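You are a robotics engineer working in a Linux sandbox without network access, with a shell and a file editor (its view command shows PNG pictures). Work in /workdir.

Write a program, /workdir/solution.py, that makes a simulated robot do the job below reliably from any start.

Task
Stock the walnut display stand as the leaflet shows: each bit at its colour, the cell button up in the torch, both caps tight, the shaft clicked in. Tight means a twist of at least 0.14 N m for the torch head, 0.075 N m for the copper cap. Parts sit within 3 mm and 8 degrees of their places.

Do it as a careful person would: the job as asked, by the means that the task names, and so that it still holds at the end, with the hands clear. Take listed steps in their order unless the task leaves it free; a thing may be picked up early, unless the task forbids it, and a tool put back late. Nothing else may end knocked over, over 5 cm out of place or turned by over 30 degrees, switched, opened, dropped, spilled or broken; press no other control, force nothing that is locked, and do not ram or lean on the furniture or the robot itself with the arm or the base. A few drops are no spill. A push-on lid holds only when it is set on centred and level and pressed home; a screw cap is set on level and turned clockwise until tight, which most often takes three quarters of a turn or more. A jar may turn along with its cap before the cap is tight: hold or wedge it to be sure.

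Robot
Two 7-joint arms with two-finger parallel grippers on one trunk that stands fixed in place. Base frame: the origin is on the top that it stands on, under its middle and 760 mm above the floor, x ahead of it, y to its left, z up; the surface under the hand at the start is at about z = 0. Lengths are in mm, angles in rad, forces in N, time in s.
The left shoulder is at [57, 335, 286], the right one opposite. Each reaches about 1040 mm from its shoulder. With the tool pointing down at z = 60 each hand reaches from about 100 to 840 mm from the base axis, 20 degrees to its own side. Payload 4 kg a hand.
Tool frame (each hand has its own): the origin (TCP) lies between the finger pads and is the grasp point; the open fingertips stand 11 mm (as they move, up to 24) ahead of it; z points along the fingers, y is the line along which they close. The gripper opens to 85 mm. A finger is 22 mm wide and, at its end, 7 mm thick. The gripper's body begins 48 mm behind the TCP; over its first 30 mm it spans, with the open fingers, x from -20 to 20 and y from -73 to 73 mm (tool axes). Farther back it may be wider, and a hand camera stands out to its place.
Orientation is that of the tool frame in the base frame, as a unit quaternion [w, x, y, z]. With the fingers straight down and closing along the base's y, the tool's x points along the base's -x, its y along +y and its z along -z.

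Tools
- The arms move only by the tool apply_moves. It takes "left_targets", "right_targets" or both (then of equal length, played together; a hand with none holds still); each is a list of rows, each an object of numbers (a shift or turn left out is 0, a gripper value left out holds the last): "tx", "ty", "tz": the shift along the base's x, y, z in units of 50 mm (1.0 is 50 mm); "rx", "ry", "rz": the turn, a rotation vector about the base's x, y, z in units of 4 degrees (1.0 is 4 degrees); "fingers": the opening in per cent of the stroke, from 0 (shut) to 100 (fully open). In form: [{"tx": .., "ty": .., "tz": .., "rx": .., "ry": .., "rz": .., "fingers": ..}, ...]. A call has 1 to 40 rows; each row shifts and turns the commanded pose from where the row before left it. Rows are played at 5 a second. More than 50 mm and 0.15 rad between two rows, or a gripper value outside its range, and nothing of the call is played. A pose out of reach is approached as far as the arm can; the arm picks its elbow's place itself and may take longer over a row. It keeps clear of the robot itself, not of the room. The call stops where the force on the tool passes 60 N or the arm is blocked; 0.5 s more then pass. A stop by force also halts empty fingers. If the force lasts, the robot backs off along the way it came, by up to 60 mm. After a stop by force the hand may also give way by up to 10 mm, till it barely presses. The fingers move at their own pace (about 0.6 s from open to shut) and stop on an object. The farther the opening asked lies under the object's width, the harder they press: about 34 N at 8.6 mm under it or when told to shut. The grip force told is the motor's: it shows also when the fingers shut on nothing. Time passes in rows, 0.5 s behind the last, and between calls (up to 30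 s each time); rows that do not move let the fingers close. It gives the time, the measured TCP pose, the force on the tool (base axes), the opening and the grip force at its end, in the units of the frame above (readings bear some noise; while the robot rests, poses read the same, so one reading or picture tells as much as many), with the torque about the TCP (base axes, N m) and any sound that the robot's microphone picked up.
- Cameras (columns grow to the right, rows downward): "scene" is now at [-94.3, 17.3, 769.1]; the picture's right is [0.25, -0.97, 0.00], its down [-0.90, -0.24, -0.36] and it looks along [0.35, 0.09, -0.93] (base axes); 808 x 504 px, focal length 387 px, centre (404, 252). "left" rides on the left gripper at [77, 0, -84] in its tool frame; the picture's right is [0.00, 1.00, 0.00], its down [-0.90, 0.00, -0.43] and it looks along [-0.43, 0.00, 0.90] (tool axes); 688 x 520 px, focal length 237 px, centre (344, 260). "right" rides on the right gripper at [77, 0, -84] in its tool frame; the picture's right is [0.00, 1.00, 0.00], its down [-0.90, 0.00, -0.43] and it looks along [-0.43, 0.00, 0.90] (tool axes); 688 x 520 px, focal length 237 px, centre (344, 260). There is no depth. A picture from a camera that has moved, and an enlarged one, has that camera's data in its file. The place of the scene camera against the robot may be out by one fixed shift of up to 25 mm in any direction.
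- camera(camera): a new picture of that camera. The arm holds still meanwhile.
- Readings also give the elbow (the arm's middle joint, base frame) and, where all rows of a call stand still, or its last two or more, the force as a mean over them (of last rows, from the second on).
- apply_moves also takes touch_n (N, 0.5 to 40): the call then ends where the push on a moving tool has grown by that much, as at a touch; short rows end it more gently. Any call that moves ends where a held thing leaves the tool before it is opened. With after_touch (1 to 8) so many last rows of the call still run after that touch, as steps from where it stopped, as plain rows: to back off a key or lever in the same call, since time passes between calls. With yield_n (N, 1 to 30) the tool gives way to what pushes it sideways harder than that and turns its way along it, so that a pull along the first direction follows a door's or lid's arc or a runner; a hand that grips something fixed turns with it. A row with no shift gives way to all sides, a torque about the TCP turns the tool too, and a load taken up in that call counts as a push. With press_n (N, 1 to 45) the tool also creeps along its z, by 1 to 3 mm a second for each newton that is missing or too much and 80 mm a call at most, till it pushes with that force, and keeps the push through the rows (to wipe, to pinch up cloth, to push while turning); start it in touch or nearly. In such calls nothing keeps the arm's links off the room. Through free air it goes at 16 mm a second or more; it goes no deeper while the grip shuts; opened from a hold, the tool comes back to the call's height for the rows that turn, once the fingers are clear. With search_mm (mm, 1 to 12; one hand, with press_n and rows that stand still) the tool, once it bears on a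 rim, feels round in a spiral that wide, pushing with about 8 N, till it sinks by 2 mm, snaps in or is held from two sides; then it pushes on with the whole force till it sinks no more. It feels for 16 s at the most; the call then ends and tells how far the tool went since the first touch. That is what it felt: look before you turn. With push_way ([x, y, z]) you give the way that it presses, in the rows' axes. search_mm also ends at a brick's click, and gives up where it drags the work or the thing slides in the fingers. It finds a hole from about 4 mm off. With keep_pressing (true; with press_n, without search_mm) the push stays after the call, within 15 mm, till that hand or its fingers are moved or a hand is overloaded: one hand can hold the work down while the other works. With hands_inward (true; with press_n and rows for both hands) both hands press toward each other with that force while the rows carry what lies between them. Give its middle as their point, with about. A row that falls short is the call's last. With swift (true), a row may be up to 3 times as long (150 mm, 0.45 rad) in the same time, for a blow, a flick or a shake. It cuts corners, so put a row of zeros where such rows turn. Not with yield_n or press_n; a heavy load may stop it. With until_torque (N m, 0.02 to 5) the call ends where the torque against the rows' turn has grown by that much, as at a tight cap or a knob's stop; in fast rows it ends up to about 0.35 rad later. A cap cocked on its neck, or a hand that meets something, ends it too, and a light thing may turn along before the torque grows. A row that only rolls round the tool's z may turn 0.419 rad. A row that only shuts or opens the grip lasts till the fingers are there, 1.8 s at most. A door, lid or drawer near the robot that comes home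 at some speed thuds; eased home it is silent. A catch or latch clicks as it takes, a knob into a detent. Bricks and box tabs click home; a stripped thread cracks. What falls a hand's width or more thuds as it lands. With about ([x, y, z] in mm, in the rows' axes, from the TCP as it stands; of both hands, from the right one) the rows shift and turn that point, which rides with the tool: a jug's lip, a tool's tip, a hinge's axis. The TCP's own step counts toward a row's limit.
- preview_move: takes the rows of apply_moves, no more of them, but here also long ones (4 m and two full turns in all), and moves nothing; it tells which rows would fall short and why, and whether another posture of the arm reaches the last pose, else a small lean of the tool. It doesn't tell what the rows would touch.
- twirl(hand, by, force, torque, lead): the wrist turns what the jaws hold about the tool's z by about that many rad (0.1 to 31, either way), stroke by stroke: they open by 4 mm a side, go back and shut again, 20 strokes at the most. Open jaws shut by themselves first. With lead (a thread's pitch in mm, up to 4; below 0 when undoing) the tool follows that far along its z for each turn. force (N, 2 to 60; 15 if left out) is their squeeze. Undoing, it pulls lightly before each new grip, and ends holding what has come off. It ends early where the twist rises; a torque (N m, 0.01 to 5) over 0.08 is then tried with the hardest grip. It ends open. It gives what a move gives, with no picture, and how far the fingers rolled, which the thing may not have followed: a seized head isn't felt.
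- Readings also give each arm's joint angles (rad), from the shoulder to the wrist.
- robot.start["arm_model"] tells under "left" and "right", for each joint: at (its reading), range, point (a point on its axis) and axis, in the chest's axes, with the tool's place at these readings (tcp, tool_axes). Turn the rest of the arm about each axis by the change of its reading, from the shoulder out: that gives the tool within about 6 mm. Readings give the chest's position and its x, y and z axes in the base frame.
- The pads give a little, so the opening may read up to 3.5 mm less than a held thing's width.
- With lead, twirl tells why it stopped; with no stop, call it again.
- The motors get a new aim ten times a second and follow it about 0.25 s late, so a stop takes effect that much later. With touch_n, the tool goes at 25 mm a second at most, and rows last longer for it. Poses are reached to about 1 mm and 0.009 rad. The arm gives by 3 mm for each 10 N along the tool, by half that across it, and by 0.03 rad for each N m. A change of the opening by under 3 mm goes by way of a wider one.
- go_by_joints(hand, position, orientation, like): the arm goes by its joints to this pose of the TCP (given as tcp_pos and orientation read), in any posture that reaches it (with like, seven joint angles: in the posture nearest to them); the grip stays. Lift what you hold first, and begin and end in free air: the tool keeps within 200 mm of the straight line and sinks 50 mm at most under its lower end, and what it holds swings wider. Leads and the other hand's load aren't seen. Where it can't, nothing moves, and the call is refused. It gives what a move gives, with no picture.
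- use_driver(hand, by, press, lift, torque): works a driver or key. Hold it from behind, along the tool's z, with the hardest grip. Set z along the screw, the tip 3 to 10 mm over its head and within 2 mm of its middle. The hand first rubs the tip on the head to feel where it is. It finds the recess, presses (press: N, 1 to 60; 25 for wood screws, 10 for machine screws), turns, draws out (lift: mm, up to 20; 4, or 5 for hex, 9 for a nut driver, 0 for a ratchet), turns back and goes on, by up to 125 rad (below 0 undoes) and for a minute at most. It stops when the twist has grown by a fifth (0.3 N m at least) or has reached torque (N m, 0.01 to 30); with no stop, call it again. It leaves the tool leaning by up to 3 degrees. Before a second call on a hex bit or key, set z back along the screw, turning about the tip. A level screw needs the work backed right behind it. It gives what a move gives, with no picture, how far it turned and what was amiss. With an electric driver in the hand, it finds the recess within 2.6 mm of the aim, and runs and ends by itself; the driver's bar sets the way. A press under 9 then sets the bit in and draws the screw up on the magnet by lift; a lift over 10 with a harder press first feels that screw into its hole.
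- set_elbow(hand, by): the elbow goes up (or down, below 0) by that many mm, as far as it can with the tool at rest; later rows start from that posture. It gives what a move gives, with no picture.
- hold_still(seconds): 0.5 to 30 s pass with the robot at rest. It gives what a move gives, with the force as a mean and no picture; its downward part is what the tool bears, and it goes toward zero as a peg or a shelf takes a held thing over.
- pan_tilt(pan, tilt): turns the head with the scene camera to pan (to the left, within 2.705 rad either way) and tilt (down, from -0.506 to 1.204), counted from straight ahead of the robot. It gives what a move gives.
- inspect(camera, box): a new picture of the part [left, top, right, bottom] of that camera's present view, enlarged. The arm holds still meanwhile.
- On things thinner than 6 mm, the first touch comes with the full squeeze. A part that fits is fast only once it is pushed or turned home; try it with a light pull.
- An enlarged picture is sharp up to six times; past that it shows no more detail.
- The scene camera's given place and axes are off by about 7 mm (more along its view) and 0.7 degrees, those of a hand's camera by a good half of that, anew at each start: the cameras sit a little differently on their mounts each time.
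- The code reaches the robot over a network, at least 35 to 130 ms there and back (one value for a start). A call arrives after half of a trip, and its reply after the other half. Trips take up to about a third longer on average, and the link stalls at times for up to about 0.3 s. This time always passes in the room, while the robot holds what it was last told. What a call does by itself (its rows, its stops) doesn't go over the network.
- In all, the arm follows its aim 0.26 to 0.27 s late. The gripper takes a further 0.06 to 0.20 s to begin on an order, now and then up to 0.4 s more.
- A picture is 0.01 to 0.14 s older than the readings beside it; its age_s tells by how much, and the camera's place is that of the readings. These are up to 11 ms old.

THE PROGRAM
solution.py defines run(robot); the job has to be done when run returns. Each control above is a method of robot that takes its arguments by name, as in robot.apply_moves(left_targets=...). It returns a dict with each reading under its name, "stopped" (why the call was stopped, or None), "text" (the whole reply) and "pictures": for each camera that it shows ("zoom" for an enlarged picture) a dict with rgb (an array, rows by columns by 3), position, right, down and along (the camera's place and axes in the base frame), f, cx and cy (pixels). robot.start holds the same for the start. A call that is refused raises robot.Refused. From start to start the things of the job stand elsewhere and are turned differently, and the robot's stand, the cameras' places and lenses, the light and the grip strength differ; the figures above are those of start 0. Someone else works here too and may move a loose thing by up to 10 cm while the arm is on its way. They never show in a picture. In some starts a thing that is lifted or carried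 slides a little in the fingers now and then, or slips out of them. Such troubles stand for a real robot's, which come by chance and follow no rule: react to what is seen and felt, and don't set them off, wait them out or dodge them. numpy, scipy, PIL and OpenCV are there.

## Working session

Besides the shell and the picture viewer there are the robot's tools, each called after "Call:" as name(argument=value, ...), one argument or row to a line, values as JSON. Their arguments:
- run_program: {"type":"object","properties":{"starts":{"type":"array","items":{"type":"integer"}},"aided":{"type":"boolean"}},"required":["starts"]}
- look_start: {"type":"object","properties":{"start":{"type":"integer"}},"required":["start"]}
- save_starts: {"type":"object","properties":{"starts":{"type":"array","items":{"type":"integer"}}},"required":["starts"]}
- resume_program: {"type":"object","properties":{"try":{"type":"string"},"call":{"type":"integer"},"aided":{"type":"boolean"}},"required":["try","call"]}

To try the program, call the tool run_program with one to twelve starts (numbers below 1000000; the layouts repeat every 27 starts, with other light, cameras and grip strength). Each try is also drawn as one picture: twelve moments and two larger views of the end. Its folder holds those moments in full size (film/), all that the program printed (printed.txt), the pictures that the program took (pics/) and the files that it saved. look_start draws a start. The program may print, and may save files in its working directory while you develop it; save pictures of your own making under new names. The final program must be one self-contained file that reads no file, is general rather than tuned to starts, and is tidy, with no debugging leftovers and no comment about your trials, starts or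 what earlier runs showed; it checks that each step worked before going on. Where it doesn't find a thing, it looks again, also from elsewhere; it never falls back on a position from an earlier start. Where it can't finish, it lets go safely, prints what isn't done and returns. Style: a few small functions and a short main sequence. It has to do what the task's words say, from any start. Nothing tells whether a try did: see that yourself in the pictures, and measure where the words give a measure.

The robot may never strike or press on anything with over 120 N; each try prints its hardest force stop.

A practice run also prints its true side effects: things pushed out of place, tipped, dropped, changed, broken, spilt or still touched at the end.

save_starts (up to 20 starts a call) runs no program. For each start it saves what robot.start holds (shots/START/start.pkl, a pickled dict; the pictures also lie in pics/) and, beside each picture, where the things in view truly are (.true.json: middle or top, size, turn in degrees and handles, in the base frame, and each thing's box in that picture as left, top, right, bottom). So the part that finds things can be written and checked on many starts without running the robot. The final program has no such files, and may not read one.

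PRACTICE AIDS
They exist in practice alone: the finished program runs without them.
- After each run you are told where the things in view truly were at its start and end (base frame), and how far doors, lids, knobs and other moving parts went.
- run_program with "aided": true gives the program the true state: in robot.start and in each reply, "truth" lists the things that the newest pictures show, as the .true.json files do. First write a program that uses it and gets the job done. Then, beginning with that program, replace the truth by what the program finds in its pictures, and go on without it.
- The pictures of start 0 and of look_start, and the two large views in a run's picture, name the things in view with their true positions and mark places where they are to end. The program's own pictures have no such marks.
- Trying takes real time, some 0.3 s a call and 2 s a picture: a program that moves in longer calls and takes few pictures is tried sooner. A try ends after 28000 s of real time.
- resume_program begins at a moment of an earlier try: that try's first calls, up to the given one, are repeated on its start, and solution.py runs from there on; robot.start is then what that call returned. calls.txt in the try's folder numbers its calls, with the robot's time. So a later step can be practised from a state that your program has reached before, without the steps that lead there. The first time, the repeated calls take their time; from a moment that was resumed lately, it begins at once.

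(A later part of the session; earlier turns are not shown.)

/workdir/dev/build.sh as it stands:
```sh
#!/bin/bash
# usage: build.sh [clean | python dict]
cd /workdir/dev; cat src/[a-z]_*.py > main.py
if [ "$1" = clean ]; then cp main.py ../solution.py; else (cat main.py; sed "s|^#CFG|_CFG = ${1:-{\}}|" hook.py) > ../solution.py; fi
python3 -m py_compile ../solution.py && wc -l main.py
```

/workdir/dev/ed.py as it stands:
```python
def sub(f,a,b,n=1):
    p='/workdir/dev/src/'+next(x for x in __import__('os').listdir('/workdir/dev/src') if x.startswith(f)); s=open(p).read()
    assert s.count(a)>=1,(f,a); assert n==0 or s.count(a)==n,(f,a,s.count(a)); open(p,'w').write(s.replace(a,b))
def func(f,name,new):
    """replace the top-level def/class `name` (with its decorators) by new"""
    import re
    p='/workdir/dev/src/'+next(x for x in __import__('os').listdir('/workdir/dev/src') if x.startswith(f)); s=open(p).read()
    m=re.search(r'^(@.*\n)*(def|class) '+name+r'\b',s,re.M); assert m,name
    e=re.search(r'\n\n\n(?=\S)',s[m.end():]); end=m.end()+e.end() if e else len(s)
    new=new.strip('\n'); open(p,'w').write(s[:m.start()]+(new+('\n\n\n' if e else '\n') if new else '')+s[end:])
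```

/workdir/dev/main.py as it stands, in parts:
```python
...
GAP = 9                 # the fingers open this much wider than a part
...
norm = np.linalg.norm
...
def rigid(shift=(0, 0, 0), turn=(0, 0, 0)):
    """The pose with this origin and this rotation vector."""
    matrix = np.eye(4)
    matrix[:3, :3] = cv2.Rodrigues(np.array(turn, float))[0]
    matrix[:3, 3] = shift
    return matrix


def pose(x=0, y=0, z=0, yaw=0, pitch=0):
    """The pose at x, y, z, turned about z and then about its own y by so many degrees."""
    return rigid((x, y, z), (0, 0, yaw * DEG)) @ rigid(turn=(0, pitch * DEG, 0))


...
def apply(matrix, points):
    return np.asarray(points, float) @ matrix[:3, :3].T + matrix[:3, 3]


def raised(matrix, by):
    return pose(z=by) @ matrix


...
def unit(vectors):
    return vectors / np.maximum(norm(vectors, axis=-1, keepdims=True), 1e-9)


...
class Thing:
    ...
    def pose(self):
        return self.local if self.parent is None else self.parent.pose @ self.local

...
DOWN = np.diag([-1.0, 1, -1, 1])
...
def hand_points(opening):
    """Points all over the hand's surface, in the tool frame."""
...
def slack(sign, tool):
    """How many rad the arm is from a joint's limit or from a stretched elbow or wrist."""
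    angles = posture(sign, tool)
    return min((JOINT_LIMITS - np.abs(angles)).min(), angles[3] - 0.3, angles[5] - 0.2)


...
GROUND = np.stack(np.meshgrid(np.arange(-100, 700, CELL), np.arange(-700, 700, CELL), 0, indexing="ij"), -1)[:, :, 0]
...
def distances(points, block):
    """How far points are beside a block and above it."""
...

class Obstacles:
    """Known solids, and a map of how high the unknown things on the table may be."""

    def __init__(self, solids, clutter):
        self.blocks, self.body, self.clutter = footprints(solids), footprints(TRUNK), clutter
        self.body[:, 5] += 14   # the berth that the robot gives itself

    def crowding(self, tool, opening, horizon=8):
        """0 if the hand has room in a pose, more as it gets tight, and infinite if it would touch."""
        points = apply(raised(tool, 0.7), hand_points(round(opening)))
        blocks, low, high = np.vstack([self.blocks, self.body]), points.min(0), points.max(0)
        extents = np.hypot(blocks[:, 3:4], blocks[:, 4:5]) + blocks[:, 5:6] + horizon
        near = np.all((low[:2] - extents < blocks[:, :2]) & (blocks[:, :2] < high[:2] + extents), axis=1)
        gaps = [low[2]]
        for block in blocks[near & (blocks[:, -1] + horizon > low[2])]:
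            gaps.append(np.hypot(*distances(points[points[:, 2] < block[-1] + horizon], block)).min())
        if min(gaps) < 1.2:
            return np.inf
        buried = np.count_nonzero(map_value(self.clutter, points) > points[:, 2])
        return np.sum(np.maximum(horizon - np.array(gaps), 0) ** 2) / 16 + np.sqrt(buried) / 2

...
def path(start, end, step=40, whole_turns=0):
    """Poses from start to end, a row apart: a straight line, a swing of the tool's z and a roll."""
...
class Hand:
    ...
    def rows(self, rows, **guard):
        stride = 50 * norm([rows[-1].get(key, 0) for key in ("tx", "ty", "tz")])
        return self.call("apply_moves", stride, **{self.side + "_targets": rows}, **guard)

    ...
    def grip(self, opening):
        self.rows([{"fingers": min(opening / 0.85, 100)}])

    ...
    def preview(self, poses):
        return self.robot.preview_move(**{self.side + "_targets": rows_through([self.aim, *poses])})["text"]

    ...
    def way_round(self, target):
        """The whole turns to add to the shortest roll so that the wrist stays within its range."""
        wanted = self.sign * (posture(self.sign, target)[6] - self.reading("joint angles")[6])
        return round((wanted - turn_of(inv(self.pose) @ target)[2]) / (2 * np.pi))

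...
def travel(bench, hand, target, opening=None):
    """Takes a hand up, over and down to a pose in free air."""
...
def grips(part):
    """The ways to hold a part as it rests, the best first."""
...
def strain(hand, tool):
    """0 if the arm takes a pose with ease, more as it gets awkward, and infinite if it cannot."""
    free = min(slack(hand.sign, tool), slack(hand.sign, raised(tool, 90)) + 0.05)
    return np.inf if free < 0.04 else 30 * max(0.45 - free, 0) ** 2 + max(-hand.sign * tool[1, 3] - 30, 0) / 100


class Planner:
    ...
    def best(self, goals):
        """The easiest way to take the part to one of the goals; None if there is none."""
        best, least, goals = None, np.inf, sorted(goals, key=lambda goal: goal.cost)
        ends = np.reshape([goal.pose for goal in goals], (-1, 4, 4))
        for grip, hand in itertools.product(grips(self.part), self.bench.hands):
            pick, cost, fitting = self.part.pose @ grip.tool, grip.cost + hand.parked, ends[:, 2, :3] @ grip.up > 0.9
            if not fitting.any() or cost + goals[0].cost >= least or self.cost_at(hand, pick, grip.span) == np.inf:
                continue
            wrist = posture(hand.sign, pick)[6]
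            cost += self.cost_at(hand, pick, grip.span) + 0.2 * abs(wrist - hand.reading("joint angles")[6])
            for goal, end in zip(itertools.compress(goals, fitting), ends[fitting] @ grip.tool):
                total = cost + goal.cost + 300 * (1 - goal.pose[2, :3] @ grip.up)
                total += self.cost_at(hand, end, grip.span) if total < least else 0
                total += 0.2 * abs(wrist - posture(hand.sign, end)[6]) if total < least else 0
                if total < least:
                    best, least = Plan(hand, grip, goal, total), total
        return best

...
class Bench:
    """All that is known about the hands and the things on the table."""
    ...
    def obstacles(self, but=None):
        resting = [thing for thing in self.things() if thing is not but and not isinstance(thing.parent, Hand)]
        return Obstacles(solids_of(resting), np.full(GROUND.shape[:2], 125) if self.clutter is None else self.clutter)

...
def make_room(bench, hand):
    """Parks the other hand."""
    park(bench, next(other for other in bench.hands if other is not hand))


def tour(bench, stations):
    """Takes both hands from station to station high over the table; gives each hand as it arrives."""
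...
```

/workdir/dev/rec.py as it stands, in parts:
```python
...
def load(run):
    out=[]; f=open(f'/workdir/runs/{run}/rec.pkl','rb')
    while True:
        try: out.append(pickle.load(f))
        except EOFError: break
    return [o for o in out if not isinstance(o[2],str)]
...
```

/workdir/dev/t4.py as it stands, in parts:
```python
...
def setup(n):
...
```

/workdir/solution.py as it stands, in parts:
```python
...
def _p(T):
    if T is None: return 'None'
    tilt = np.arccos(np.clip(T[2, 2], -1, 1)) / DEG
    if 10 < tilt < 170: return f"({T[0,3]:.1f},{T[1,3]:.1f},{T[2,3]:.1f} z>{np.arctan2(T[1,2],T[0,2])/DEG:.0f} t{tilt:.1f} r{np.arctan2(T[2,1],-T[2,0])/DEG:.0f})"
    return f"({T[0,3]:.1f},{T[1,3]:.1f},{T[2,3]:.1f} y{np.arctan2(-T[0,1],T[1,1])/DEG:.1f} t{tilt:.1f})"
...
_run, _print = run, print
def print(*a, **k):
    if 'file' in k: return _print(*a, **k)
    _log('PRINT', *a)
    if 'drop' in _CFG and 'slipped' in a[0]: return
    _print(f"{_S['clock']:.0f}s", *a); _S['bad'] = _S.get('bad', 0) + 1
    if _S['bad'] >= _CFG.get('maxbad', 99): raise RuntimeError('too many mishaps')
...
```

```bash
cd /workdir/dev; cat > t23.py <<'E'
# candidate grips near the arm bases
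exec(open('t4.py').read().split("if __name__")[0])
out=[]
for n,k in ((16,2),(21,2),(19,17),(11,17),(20,2),(19,16)):
    b=setup(n); p=b.parts[k]
    for q in b.parts[:k]: q.parent,q.local=q.holder,pose(*q.seat)
    ob=b.obstacles(but=p); ob.body[:,5]-=14; rows=[]
    for g in grips(p):
        for h in b.hands:
            t=p.pose@g.tool; s=strain(h,t)
            if s<np.inf and (c:=ob.crowding(t,g.span+GAP))<np.inf:
                pts=apply(t,hand_points(round(g.span+GAP)))
                gaps=[np.hypot(*distances(pts,bl)) for bl in ob.body]; j=int(np.argmin([x.min() for x in gaps])); w=hand_points(round(g.span+GAP))[gaps[j].argmin()]
                rows.append((g.cost+s+c,h.side,t,g.span,gaps[j].min(),j,w,slack(h.sign,t)))
    rows.sort(key=lambda r:r[0]); _print(n,p.name,len(rows))
    seen=[]
    for r in rows:
        if any(r[1]==s[1] and norm((r[2]-s[2])[:3,:3])<0.1 for s in seen): continue
        seen.append(r)
        if len(seen)<=14: _print(f'  {r[0]:.1f} {r[1]} {_p(r[2])} gap {r[4]:.1f} to {r[5]} at {r[6].round()} slack {r[7]:.2f}'); out.append((n,k)+r)
pickle.dump(out,open('cands.pkl','wb'))
E
python3 t23.py
```

```text
16 copper capsule 12
  8.1 right (143.0,-363.0,50.4 z>-175 t138.0 r180) gap 9.8 to 2 at [11. 20. 24.] slack 0.16
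  8.1 right (143.0,-363.0,50.4 z>-175 t138.0 r0) gap 9.8 to 2 at [-11. -20.  24.] slack 0.16
  8.3 right (137.9,-373.8,50.4 z>125 t138.0 r180) gap 8.6 to 2 at [ 11. -20.  24.] slack 0.14
  8.3 right (137.9,-373.8,50.4 z>125 t138.0 r0) gap 8.6 to 2 at [-11.  20.  24.] slack 0.14
  8.6 right (139.5,-376.2,47.7 z>125 t124.0 r180) gap 9.6 to 2 at [ 11. -20.  24.] slack 0.32
  8.9 right (145.8,-362.7,47.7 z>-175 t124.0 r180) gap 10.8 to 2 at [11. 20. 24.] slack 0.29
21 copper capsule 7
  6.6 left (121.1,-266.8,27.9 z>-170 t165.0 r-0) gap 6.4 to 2 at [-54.  16. -82.] slack 0.75
  8.6 left (113.1,-268.2,28.2 z>-170 t152.0 r-0) gap 4.2 to 2 at [-11.  28.  17.] slack 0.78
  12.3 left (117.4,-267.5,27.0 z>-170 t138.0 r180) gap 5.4 to 2 at [ 11. -22.  24.] slack 0.82
  12.8 right (123.7,-266.3,27.0 z>-170 t138.0 r180) gap 10.8 to 2 at [ 11. -22.  24.] slack 0.15
19 token 4
  9.2 right (159.5,-361.2,51.8 z>91 t124.0 r180) gap 24.7 to 2 at [ 14. -44. -33.] slack 0.21
  10.2 right (158.9,-326.9,51.8 z>-89 t124.0 r-180) gap 8.8 to 2 at [ 14.  55. -50.] slack 0.14
11 token 12
  3.8 left (165.0,-286.7,55.5 z>-90 t165.0 r-180) gap 10.7 to 2 at [  80.   46. -140.] slack 0.45
  7.9 right (165.0,-278.2,54.6 z>-90 t138.0 r-180) gap 40.8 to 2 at [ 14.  40. -27.] slack 0.13
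  8.4 left (165.0,-286.7,55.5 z>-90 t165.0 r0) gap 14.9 to 2 at [-14. -63. -62.] slack 0.09
  9.8 left (165.0,-282.3,55.8 z>-90 t152.0 r0) gap 29.5 to 2 at [-14. -59. -56.] slack 0.06
  9.8 left (165.0,-282.3,55.8 z>-90 t152.0 r-180) gap 25.5 to 2 at [  80.   46. -140.] slack 0.06
  10.1 right (165.0,-278.2,54.6 z>-90 t138.0 r0) gap 40.8 to 2 at [-14. -40. -27.] slack 0.13
20 copper capsule 64
  2.9 left (135.0,-231.0,49.3 y-170.0 t180.0) gap 9.1 to 2 at [ -48.   48. -170.] slack 0.76
  2.9 left (135.0,-231.0,49.3 y-50.0 t180.0) gap 11.0 to 2 at [-14. -64. -62.] slack 0.76
  2.9 left (135.0,-231.0,49.3 y130.0 t180.0) gap 11.0 to 2 at [ 14.  64. -62.] slack 0.76
  3.8 left (132.0,-227.4,51.3 z>-50 t165.0 r0) gap 18.8 to 2 at [-14. -64. -62.] slack 0.50
  3.8 left (132.0,-227.4,51.3 z>-50 t165.0 r180) gap 18.8 to 2 at [ 14.  64. -62.] slack 0.50
  3.9 left (139.6,-230.2,51.3 z>-170 t165.0 r0) gap 46.9 to 2 at [-54.  16. -82.] slack 0.72
  3.9 left (139.6,-230.2,51.3 z>-170 t165.0 r180) gap 19.5 to 2 at [  80.  -46. -140.] slack 0.72
  3.9 left (138.0,-234.6,51.3 z>130 t165.0 r180) gap 9.4 to 2 at [ -3. -64. -82.] slack 0.55
  3.9 left (138.0,-234.6,51.3 z>130 t165.0 r0) gap 9.4 to 2 at [  3.  64. -82.] slack 0.70
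  5.3 left (136.6,-226.6,51.3 z>-110 t165.0 r180) gap 4.0 to 2 at [102.  14. -82.] slack 0.33
  5.3 left (129.6,-224.5,51.6 z>-50 t152.0 r0) gap 12.9 to 0 at [  48.   10. -360.] slack 0.46
  5.3 left (129.6,-224.5,51.6 z>-50 t152.0 r180) gap 12.9 to 0 at [ -48.  -10. -360.] slack 0.46
  5.4 left (143.3,-229.5,51.6 z>-170 t152.0 r0) gap 53.3 to 2 at [-11.  26.  17.] slack 0.78
  5.4 left (143.3,-229.5,51.6 z>-170 t152.0 r180) gap 37.6 to 2 at [102. -14. -82.] slack 0.78
19 compass 98
  4.6 left (160.0,-273.0,51.1 y-164.0 t180.0) gap 11.4 to 2 at [-54.  16. -82.] slack 0.84
  4.6 left (160.0,-273.0,51.1 y-149.0 t180.0) gap 13.7 to 2 at [-54.  -3. -82.] slack 0.84
  4.6 left (160.0,-273.0,51.1 y-134.0 t180.0) gap 11.3 to 2 at [-54. -16. -82.] slack 0.60
  5.1 left (160.0,-273.0,51.1 y91.0 t180.0) gap 5.4 to 2 at [  48.   48. -170.] slack 0.84
  5.1 left (160.0,-273.0,51.1 y-179.0 t180.0) gap 5.4 to 2 at [ -48.   48. -170.] slack 0.84
  5.4 left (160.0,-273.0,51.1 y151.0 t180.0) gap 4.4 to 2 at [ -48.   48. -170.] slack 0.84
  5.4 left (160.0,-273.0,51.1 y-29.0 t180.0) gap 4.4 to 2 at [  48.  -48. -170.] slack 0.84
  5.6 left (162.5,-268.5,53.2 z>-119 t165.0 r0) gap 37.3 to 2 at [-54. -16. -82.] slack 0.47
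  5.6 left (158.6,-268.1,53.2 z>-74 t165.0 r0) gap 9.1 to 2 at [-14. -67. -62.] slack 0.44
  5.6 left (158.6,-268.1,53.2 z>-74 t165.0 r180) gap 9.1 to 2 at [ 14.  67. -62.] slack 0.44
  5.6 left (163.5,-269.3,53.2 z>-134 t165.0 r0) gap 38.8 to 2 at [-54. -16. -82.] slack 0.56
  5.6 left (164.4,-270.4,53.2 z>-149 t165.0 r0) gap 41.8 to 2 at [-54.  -3. -82.] slack 0.68
  5.6 left (164.9,-271.6,53.2 z>-164 t165.0 r0) gap 39.1 to 2 at [-54.  16. -82.] slack 0.81
  5.6 left (161.2,-268.0,53.2 z>-104 t165.0 r180) gap 9.9 to 2 at [  80.   46. -140.] slack 0.41
```

```bash
cd /workdir/dev; cat > x_reach.py <<'E'

import pickle
np.set_printoptions(suppress=True, linewidth=250, precision=2)
def run(robot):
    cands = pickle.load(open('/workdir/dev/cands.pkl', 'rb')); b = Bench(robot); f = open('log.txt', 'w')
    b.clutter = np.full(GROUND.shape[:2], 125)
    for _ in tour(b, [(340, 190)]): pass
    for side in ('right', 'left'):
        h = next(h for h in b.hands if h.side == side); make_room(b, h)
        for i, (n, k, cost, sd, t, span, gap, j, w, sl) in enumerate(cands):
            if sd != side: continue
            travel(b, h, pose(300, -200 if side == 'right' else -100, 250, 0) @ DOWN, span + GAP) if h.parked or norm(h.aim[:3,3]-[300,-150,250])>80 else None
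            res = []
            out = unit((t[:3, 3] - [57, -333, 0]) * [1, 1, 0])
            for shift in (0, 8, 16):
                tt = rigid(out * shift) @ t
                poses = path(h.aim, raised(tt, 120), whole_turns=h.way_round(tt))[::-2][::-1]
                text = h.preview([*poses, raised(tt, 60), tt]); res.append(text)
                if 'short' not in text: break
            print(i, n, k, side, f'cost {cost:.1f} gap {gap:.1f} at {w.round()} rows {len(poses)+2}', file=f)
            for r in res: print('     ', r[:260].replace('\n', ' | '), file=f, flush=True)
E
cat main.py x_reach.py > ../solution.py
```

```text
(no output)
```

Call:
run_program(
  starts=[0],
)

```text
start 0: the program ran to its end; ended at 28 s after 72 calls; force stops 0; side effects: none; picture: runs/022_start0/film.png
truly, at the start (base frame, mm): walnut display stand middle [248.0, 17.0, 16.0], turned -93.0 degrees; torch barrel middle [329.0, -155.0, 41.0], turned -90.0 degrees; driver handle middle [313.0, 297.0, 44.0], turned -80.0 degrees; copper capsule middle [247.0, -290.0, 26.0], turned 109.0 degrees; pocket pen middle [315.0, -227.0, 65.0], turned -90.0 degrees; mini pry bar middle [335.0, -255.0, 55.0], turned -90.0 degrees; purple cell middle [477.0, -236.0, 33.0], turned 121.0 degrees; bit rail middle [198.0, 244.0, 27.0], turned -80.0 degrees; long red bit middle [238.0, 251.0, 30.0], turned -80.0 degrees; long orange bit middle [283.0, 217.0, 30.0], turned -80.0 degrees; long yellow bit middle [268.0, 299.0, 30.0], turned -80.0 degrees; long green bit middle [231.0, 293.0, 30.0], turned -80.0 degrees; long blue bit middle [275.0, 258.0, 30.0], turned -80.0 degrees; long white bit middle [245.0, 210.0, 30.0], turned -80.0 degrees; brass compass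 middle [217.0, -171.0, 28.0], turned -90.0 degrees; brass token middle [215.0, -242.0, 23.0], turned -90.0 degrees
truly, at the end (base frame, mm): walnut display stand middle [248.0, 17.0, 16.0], turned -93.0 degrees; torch barrel middle [329.0, -155.0, 41.0], turned -90.0 degrees; driver handle middle [313.0, 297.0, 44.0], turned -80.0 degrees; copper capsule middle [247.0, -290.0, 26.0], turned 109.0 degrees; pocket pen middle [315.0, -227.0, 65.0], turned -90.0 degrees; mini pry bar middle [335.0, -255.0, 55.0], turned -90.0 degrees; purple cell middle [477.0, -236.0, 33.0], turned 121.0 degrees; bit rail middle [198.0, 244.0, 27.0], turned -80.0 degrees; long red bit middle [238.0, 251.0, 30.0], turned -80.0 degrees; long orange bit middle [283.0, 217.0, 30.0], turned -80.0 degrees; long yellow bit middle [268.0, 299.0, 30.0], turned -80.0 degrees; long green bit middle [231.0, 293.0, 30.0], turned -80.0 degrees; long blue bit middle [275.0, 258.0, 30.0], turned -80.0 degrees; long white bit middle [245.0, 210.0, 30.0], turned -80.0 degrees; brass compass middle [217.0, -171.0, 28.0], turned -90.0 degrees; brass token middle [215.0, -242.0, 23.0], turned -90.0 degrees
```

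```bash
cd /workdir/dev; sed -E 's/(left|right) hand //; s/the arm would meet//; s/another posture of the arm reaches the last pose/OTHER/' ../runs/022_start0/log.txt | cut -c1-200
```

```text
0 16 2 right cost 8.1 gap 9.8 at [11. 20. 24.] rows 5
      every row is in reach
1 16 2 right cost 8.1 gap 9.8 at [-11. -20.  24.] rows 13
      every row is in reach
2 16 2 right cost 8.3 gap 8.6 at [ 11. -20.  24.] rows 7
      every row is in reach
3 16 2 right cost 8.3 gap 8.6 at [-11.  20.  24.] rows 17
      every row is in reach
4 16 2 right cost 8.6 gap 9.6 at [ 11. -20.  24.] rows 7
      every row is in reach
5 16 2 right cost 8.9 gap 10.8 at [11. 20. 24.] rows 6
      every row is in reach
9 21 2 right cost 12.8 gap 10.8 at [ 11. -22.  24.] rows 5
      every row is in reach
10 19 17 right cost 9.2 gap 24.7 at [ 14. -44. -33.] rows 9
      every row is in reach
11 19 17 right cost 10.2 gap 8.8 at [ 14.  55. -50.] rows 9
      would fall short: row 8, 9 (row 8:  the robot's body; short by 59.0 mm and 0.0 rad; no clear posture reaches the last pose from here; it does with the tool turned by [-0.262, 0.0, 0.0] rad about
      every row is in reach
13 11 17 right cost 7.9 gap 40.8 at [ 14.  40. -27.] rows 8
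      every row is in reach
17 11 17 right cost 10.1 gap 40.8 at [-14. -40. -27.] rows 8
      every row is in reach
6 21 2 left cost 6.6 gap 6.4 at [-54.  16. -82.] rows 14
      would fall short: row 12, 13, 14 (row 12:  the other arm; short by 6.0 mm and 0.07 rad; no clear posture reaches the last pose from here; it does with the tool turned by [-0.14, -0.209, 0.052] r
      every row is in reach
7 21 2 left cost 8.6 gap 4.2 at [-11.  28.  17.] rows 14
      would fall short: row 13, 14 (row 13:  the robot's body; short by 58.0 mm and 0.035 rad; OTHER)
      every row is in reach
8 21 2 left cost 12.3 gap 5.4 at [ 11. -22.  24.] rows 6
      would fall short: row 5, 6 (row 5:  the robot's body; short by 51.0 mm and 0.0 rad; OTHER)
      every row is in reach
12 11 17 left cost 3.8 gap 10.7 at [  80.   46. -140.] rows 8
      would fall short: row 7, 8 (row 7:  the other arm; short by 54.0 mm and 0.0 rad; OTHER)
      every row is in reach
14 11 17 left cost 8.4 gap 14.9 at [-14. -63. -62.] rows 8
      every row is in reach
15 11 17 left cost 9.8 gap 29.5 at [-14. -59. -56.] rows 8
      every row is in reach
16 11 17 left cost 9.8 gap 25.5 at [  80.   46. -140.] rows 8
      every row is in reach
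18 20 2 left cost 2.9 gap 9.1 at [ -48.   48. -170.] rows 14
      every row is in reach
19 20 2 left cost 2.9 gap 11.0 at [-14. -64. -62.] rows 5
      every row is in reach
20 20 2 left cost 2.9 gap 11.0 at [ 14.  64. -62.] rows 10
      would fall short: row 8, 9 (row 8:  the other arm; short by 4.0 mm and 0.035 rad; OTHER)
      every row is in reach
21 20 2 left cost 3.8 gap 18.8 at [-14. -64. -62.] rows 6
      every row is in reach
22 20 2 left cost 3.8 gap 18.8 at [ 14.  64. -62.] rows 10
      every row is in reach
23 20 2 left cost 3.9 gap 46.9 at [-54.  16. -82.] rows 14
      every row is in reach
24 20 2 left cost 3.9 gap 19.5 at [  80.  -46. -140.] rows 5
      every row is in reach
25 20 2 left cost 3.9 gap 9.4 at [ -3. -64. -82.] rows 6
      would fall short: row 4, 5, 6 (row 4:  the other arm; short by 5.0 mm and 0.017 rad; OTHER)
      every row is in reach
26 20 2 left cost 3.9 gap 9.4 at [  3.  64. -82.] rows 10
      would fall short: row 8, 9, 10 (row 8:  the other arm; short by 7.0 mm and 0.07 rad; no clear posture reaches the last pose from here; it does with the tool turned by [-0.209, -0.175, 0.0] rad a
      every row is in reach
27 20 2 left cost 5.3 gap 4.0 at [102.  14. -82.] rows 7
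      would fall short: row 5, 6 (row 5:  the other arm; short by 9.0 mm and 0.052 rad; OTHER)
      every row is in reach
28 20 2 left cost 5.3 gap 12.9 at [  48.   10. -360.] rows 6
      every row is in reach
29 20 2 left cost 5.3 gap 12.9 at [ -48.  -10. -360.] rows 11
      every row is in reach
30 20 2 left cost 5.4 gap 53.3 at [-11.  26.  17.] rows 14
      every row is in reach
31 20 2 left cost 5.4 gap 37.6 at [102. -14. -82.] rows 5
      every row is in reach
32 19 16 left cost 4.6 gap 11.4 at [-54.  16. -82.] rows 14
      would fall short: row 12, 13 (row 12:  the other arm; short by 9.0 mm and 0.14 rad; OTHER)
      every row is in reach
33 19 16 left cost 4.6 gap 13.7 at [-54.  -3. -82.] rows 15
      would fall short: row 13, 14 (row 13:  the other arm; short by 8.0 mm and 0.122 rad; OTHER)
      every row is in reach
34 19 16 left cost 4.6 gap 11.3 at [-54. -16. -82.] rows 16
      would fall short: row 14, 15 (row 14:  the other arm; short by 8.0 mm and 0.14 rad; OTHER)
      every row is in reach
35 19 16 left cost 5.1 gap 5.4 at [  48.   48. -170.] rows 8
      would fall short: row 6, 7, 8 (row 6:  the other arm; short by 26.0 mm and 0.175 rad; no clear posture reaches the last pose from here; it does with the tool turned by [-0.262, 0.0, 0.0] rad abo
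      would fall short: row 6, 7, 8 (row 6:  the other arm; short by 8.0 mm and 0.052 rad; OTHER)
      every row is in reach
36 19 16 left cost 5.1 gap 5.4 at [ -48.   48. -170.] rows 13
      would fall short: row 11, 12 (row 11:  the other arm; short by 6.0 mm and 0.07 rad; OTHER)
      every row is in reach
37 19 16 left cost 5.4 gap 4.4 at [ -48.   48. -170.] rows 12
      would fall short: row 10, 11, 12 (row 10:  the other arm; short by 11.0 mm and 0.122 rad; no clear posture reaches the last pose from here; it does with the tool turned by [-0.244, -0.07, 0.0] r
      every row is in reach
38 19 16 left cost 5.4 gap 4.4 at [  48.  -48. -170.] rows 5
      would fall short: row 3, 4, 5 (row 3:  the other arm; short by 10.0 mm and 0.017 rad; no clear posture reaches the last pose from here; it does with the tool turned by [-0.227, 0.122, 0.0] rad a
      would fall short: row 4, 5 (row 4:  the other arm; short by 61.0 mm and 0.0 rad; OTHER)
      every row is in reach
39 19 16 left cost 5.6 gap 37.3 at [-54. -16. -82.] rows 17
      every row is in reach
40 19 16 left cost 5.6 gap 9.1 at [-14. -67. -62.] rows 7
      every row is in reach
41 19 16 left cost 5.6 gap 9.1 at [ 14.  67. -62.] rows 9
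      would fall short: row 8, 9 (row 8:  the other arm; short by 46.0 mm and 0.0 rad; OTHER)
      every row is in reach
42 19 16 left cost 5.6 gap 38.8 at [-54. -16. -82.] rows 16
      every row is in reach
43 19 16 left cost 5.6 gap 41.8 at [-54.  -3. -82.] rows 15
      every row is in reach
44 19 16 left cost 5.6 gap 39.1 at [-54.  16. -82.] rows 14
      every row is in reach
45 19 16 left cost 5.6 gap 9.9 at [  80.   46. -140.] rows 7
      would fall short: row 6, 7 (row 6:  the other arm; short by 40.0 mm and 0.0 rad; OTHER)
      every row is in reach
```

```bash
cd /workdir/dev; cat t20.py; grep -n "token" ../runs/020_start61/log.txt | cut -c1-200; ls ../runs/020_start61 ../runs/020_start61/film; ls /workdir/*.png /workdir/dev/*.png 2>/dev/null | head -30; python3 - <<'E'
import pickle
TR=pickle.load(open('truth.pkl','rb'))
print(TR[0]['brass token']); print(TR[0]['brass compass']); print([k for k in TR[0]])
E
```

```text
exec(open('rec.py').read())
run=sys.argv[1]; rec=load(run); ns=[int(a) for a in sys.argv[2:]]
ims=[]
for n in ns:
    im=cv2.imdecode(rec[n][2]['pictures']['zoom']['rgb'],1).copy(); cv2.putText(im,str(n),(10,30),0,1,(255,255,0),2); ims.append(cv2.resize(im,None,fx=.75,fy=.75))
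while len(ims)%3: ims.append(ims[0]*0)
cv2.imwrite('/tmp/o.png',np.vstack([np.hstack(ims[i:i+3]) for i in range(0,len(ims),3)])[...,::-1])
513:[410  833.5] ===== token
514:[412  833.5] plan_move token left cost 5.0 pick(214.8,-290.8,53.5 y90.1 t180.0) put(236.5,-101.8,70.5 y93.3 t180.0) span 4.0 to stand drop 0 0.2s
519:[417  846.0] support ['token'] 0.65 0.0s
526:[423  853.8] fit_load token 0.51 moved [ 0.19  0.38 -0.01] [-0.12  0.1   0.  ] 0.1s
530:[425  857.8] insert token True off [-0.25  0.25  0.89] depth 10 0.0s
533:[428  860.8] refit token 0.74 (233.1,-105.3,40.0 z>3 t90.0 r0) 0.1s
../runs/020_start61:
calls.txt
film
film.png
log.txt
pics
printed.txt
rec.pkl
snap
solution.py

../runs/020_start61/film:
00_0s.png
01_24s.png
02_48s.png
03_102s.png
04_156s.png
05_184s.png
06_235s.png
07_285s.png
08_490s.png
09_604s.png
10_709s.png
11_865s.png
{'name': 'brass token', 'centre': [215.0, -242.0, 23.0], 'size': [36.0, 4.0, 36.0], 'yaw': -90.0, 'tilt': 2, 'foot_top_z': [4.0, 42.0], 'box': [0, 56, 10, 63]}
{'name': 'brass compass', 'centre': [217.0, -171.0, 28.0], 'size': [44.0, 44.0, 17.0], 'yaw': -90.0, 'tilt': 0, 'foot_top_z': [19.0, 36.0], 'box': [14, 35, 65, 81]}
['walnut display stand', 'torch barrel', 'driver handle', 'copper capsule', 'pocket pen', 'mini pry bar', 'purple cell', 'bit rail', 'long red bit', 'long orange bit', 'long yellow bit', 'long green bit', 'long blue bit', 'long white bit', 'brass compass', 'brass token']
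```

```bash
cd /workdir/dev; python3 t20.py 020_start61 417 423 428; ls /workdir/runs/*/pics | head -20; grep -l leaflet -r /workdir/dev/*.py | head; ls /tmp/*.png | head -50
```

```text
/workdir/runs/003_start0/pics:
000_left.json
000_left.png
000_right.json
000_right.png
000_scene.json
000_scene.png
002_scene.json
002_scene.png
003_zoom.json
003_zoom.png
004_zoom.json
004_zoom.png
005_zoom.json
005_zoom.png
006_zoom.json
006_zoom.png
007_zoom.json
007_zoom.png
008_zoom.json
/workdir/dev/hook.py
/workdir/dev/main.py
/workdir/dev/t1.py
/workdir/dev/t1b.py
/workdir/dev/t2.py
/workdir/dev/t4.py
/workdir/dev/t8.py
/workdir/dev/t9.py
/tmp/m.png
/tmp/m2.png
/tmp/o.png
/tmp/o1.pngTraceback (most recent call last):
  File "/workdir/dev/t20.py", line 1, in <module>
    exec(open('rec.py').read())
    ~~~~^^^^^^^^^^^^^^^^^^^^^^^
  File "<string>", line 5, in <module>
NameError: name '_print' is not defined. Did you mean: 'print'?
```

View /tmp/o.png

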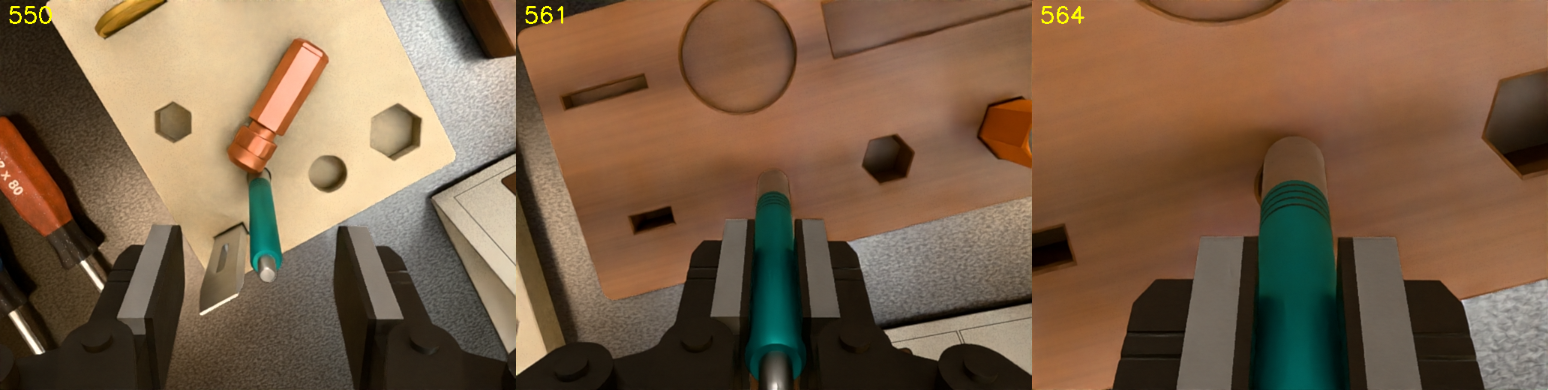

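```bash
cd /workdir/dev; ./build.sh "{'maxbad':10}"; python3 t20.py 020_start61 417 423 428; python3 - <<'E'
import cv2,numpy as np
a=cv2.imread('/tmp/o.png')
ims=[cv2.resize(cv2.imread(f'/workdir/runs/003_start0/pics/{n:03d}_zoom.png'),(516,390)) for n in (3,4,5)]
cv2.imwrite('/tmp/o.png',np.vstack([a,np.hstack(ims)]))
E
```

```text
1961 main.py
```

View /tmp/o.png

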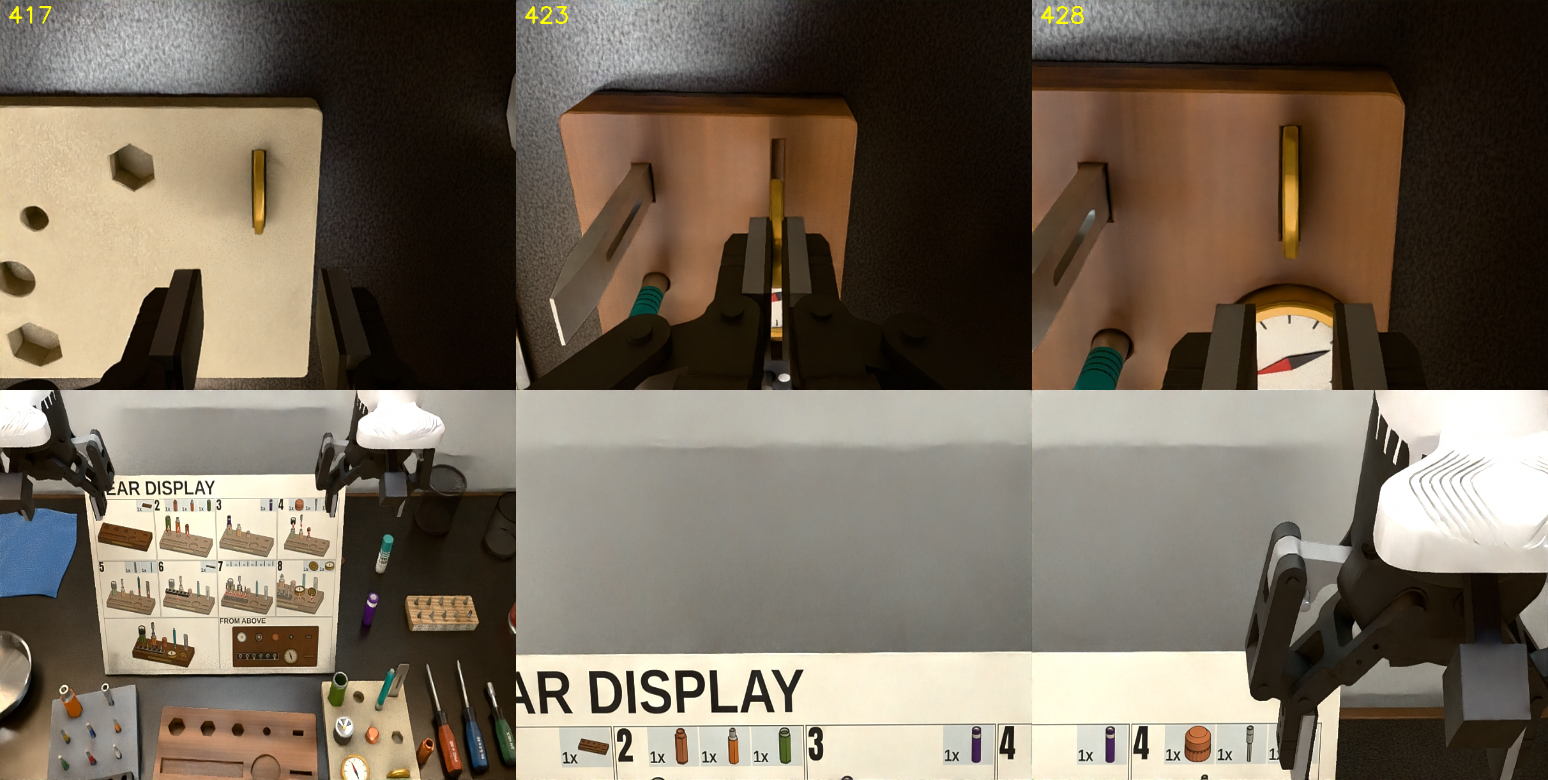

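```bash
cd /workdir/dev; ls /workdir/runs/003_start0/pics/*zoom.png | wc -l; python3 - <<'E'
import cv2,numpy as np,glob
fs=sorted(glob.glob('/workdir/runs/003_start0/pics/*zoom.png'))
ims=[]
for f in fs:
    im=cv2.resize(cv2.imread(f),(260,170)); cv2.putText(im,f[-12:-9],(5,20),0,.6,(0,0,255),2); ims.append(im)
while len(ims)%6: ims.append(ims[0]*0)
cv2.imwrite('/tmp/o.png',np.vstack([np.hstack(ims[i:i+6]) for i in range(0,len(ims),6)]))
E
```

```text
7
```

View /tmp/o.png

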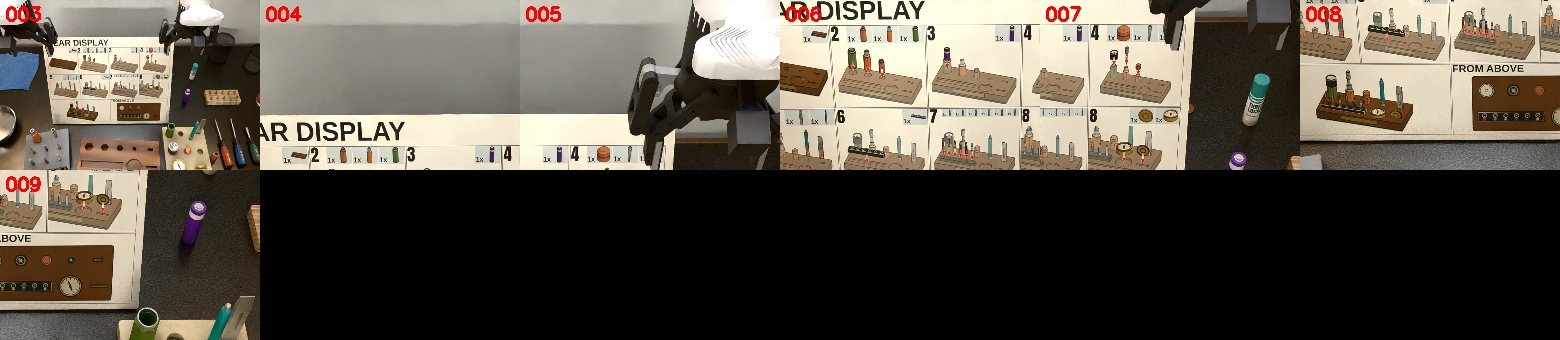

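```bash
cd /workdir/dev; python3 - <<'E'
import cv2,numpy as np,glob
a=cv2.imread('/workdir/runs/003_start0/pics/007_zoom.png'); h,w=a.shape[:2]
b=cv2.imread('/workdir/runs/003_start0/pics/009_zoom.png')
cv2.imwrite('/tmp/o.png',np.hstack([cv2.resize(a[int(h*.6):,int(w*.15):int(w*.52)],(720,500),interpolation=cv2.INTER_CUBIC),cv2.resize(b[:int(h*.8),:int(w*.6)],(600,500),interpolation=cv2.INTER_CUBIC)]))
E
```

```text
(no output)
```

View /tmp/o.png

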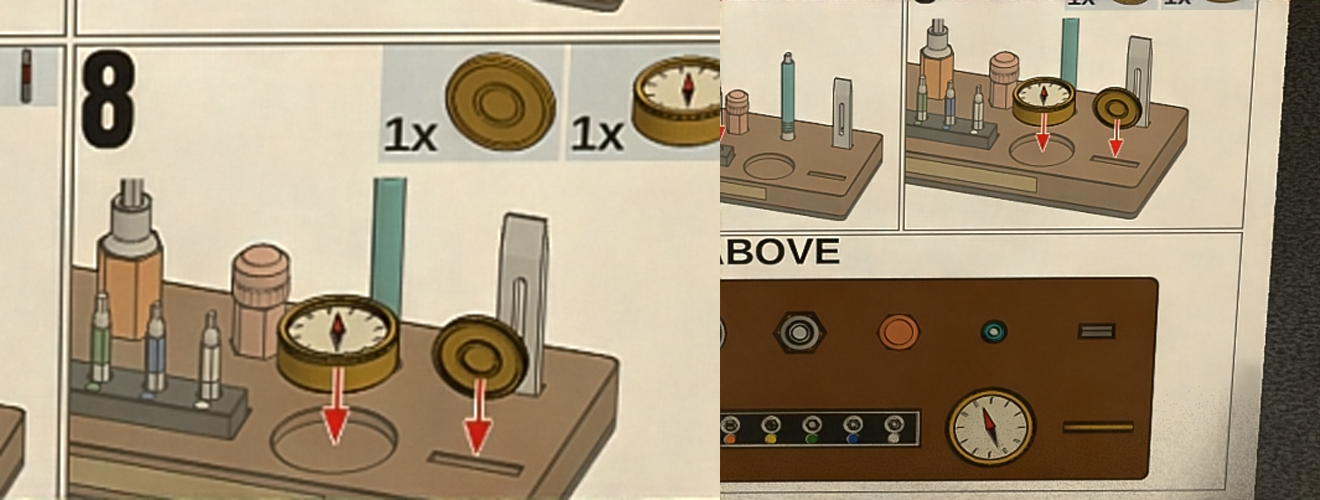

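```bash
cd /workdir/dev; python3 - <<'E'
from ed import *
sub('a',"""        self.body[:, 5] += 14   # the berth that the robot gives itself
""","")
sub('a',"""        points = apply(raised(tool, 0.7), hand_points(round(opening)))
        blocks, low, high = np.vstack([self.blocks, self.body]), points.min(0), points.max(0)
        extents = np.hypot(blocks[:, 3:4], blocks[:, 4:5]) + blocks[:, 5:6] + horizon
        near = np.all((low[:2] - extents < blocks[:, :2]) & (blocks[:, :2] < high[:2] + extents), axis=1)
        gaps = [low[2]]
        for block in blocks[near & (blocks[:, -1] + horizon > low[2])]:
            gaps.append(np.hypot(*distances(points[points[:, 2] < block[-1] + horizon], block)).min())
""","""        own = hand_points(round(opening))
        points, berth = apply(raised(tool, 0.7), own), np.where(own[:, 2] > -20, 6, 13)
        gaps = [points[:, 2].min()]
        for block in near_by(self.blocks, points, horizon):
            gaps.append(np.hypot(*distances(points[points[:, 2] < block[-1] + horizon], block)).min())
        for block in near_by(self.body, points, horizon + berth.max()):
            gaps.append(np.min(np.hypot(*distances(points, block)) - berth))
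""")
sub('a',"""class Obstacles:""","""def near_by(blocks, points, reach):
    \"\"\"The blocks that may be within reach of the points.\"\"\"
    low, high = points.min(0), points.max(0)
    extents = np.hypot(blocks[:, 3:4], blocks[:, 4:5]) + blocks[:, 5:6] + reach
    beside = np.all((low[:2] - extents < blocks[:, :2]) & (blocks[:, :2] < high[:2] + extents), axis=1)
    return blocks[beside & (blocks[:, -1] + reach > low[2])]


class Obstacles:""")
sub('d',"ends[:, 2, :3] @ grip.up > 0.9","ends[:, 2, :3] @ grip.up > 0.7")
sub('d',"300 * (1 - goal.pose[2, :3] @ grip.up)","15 * (goal.pose[2, :3] @ grip.up < 0.99)")
E
./build.sh "{'maxbad':10}"; (timeout 560 python3 t4.py 11 16 20 > /tmp/a.txt 2>&1 &  timeout 560 python3 t4.py 19 21  > /tmp/b.txt 2>&1; wait); cat /tmp/a.txt /tmp/b.txt
```

```text
1968 main.py
11 r0 l15 l0 r15 l0 l0 l15 l0 l0 r0 r0 l42 l28 l28 l28 l15 l0 l28/17[26] 23
16 r15 l28 r42[15] r15 l0 l15 l15 l0 l0 r0 r0 l28 l28 l28 r0 r0 l0 l15 26
20 r0 l28 l15 l15 l15 l28 l28 l15 l0 l42[23]>[ 320 -235]u0>r0 r15 l42 l42 l28 l28 l42 r15 l15 51
19 l0 l15 r0 r15 l0 l0 l15 r28 l15 r0 r0 l28 l28 l28 l15 r0 l15 r56[57]>nest>r56[55]>nest>r56[55]>nest>r56[55]>nest>r56[55]>nest> 28
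21 r15 l15 r42[33]>[ 240 -380]u1>l45[14] r28 l0 l15 l15 l0 l0 r15[13] r0 l28 l28 l28 l28 r0 l0 l15 107
```

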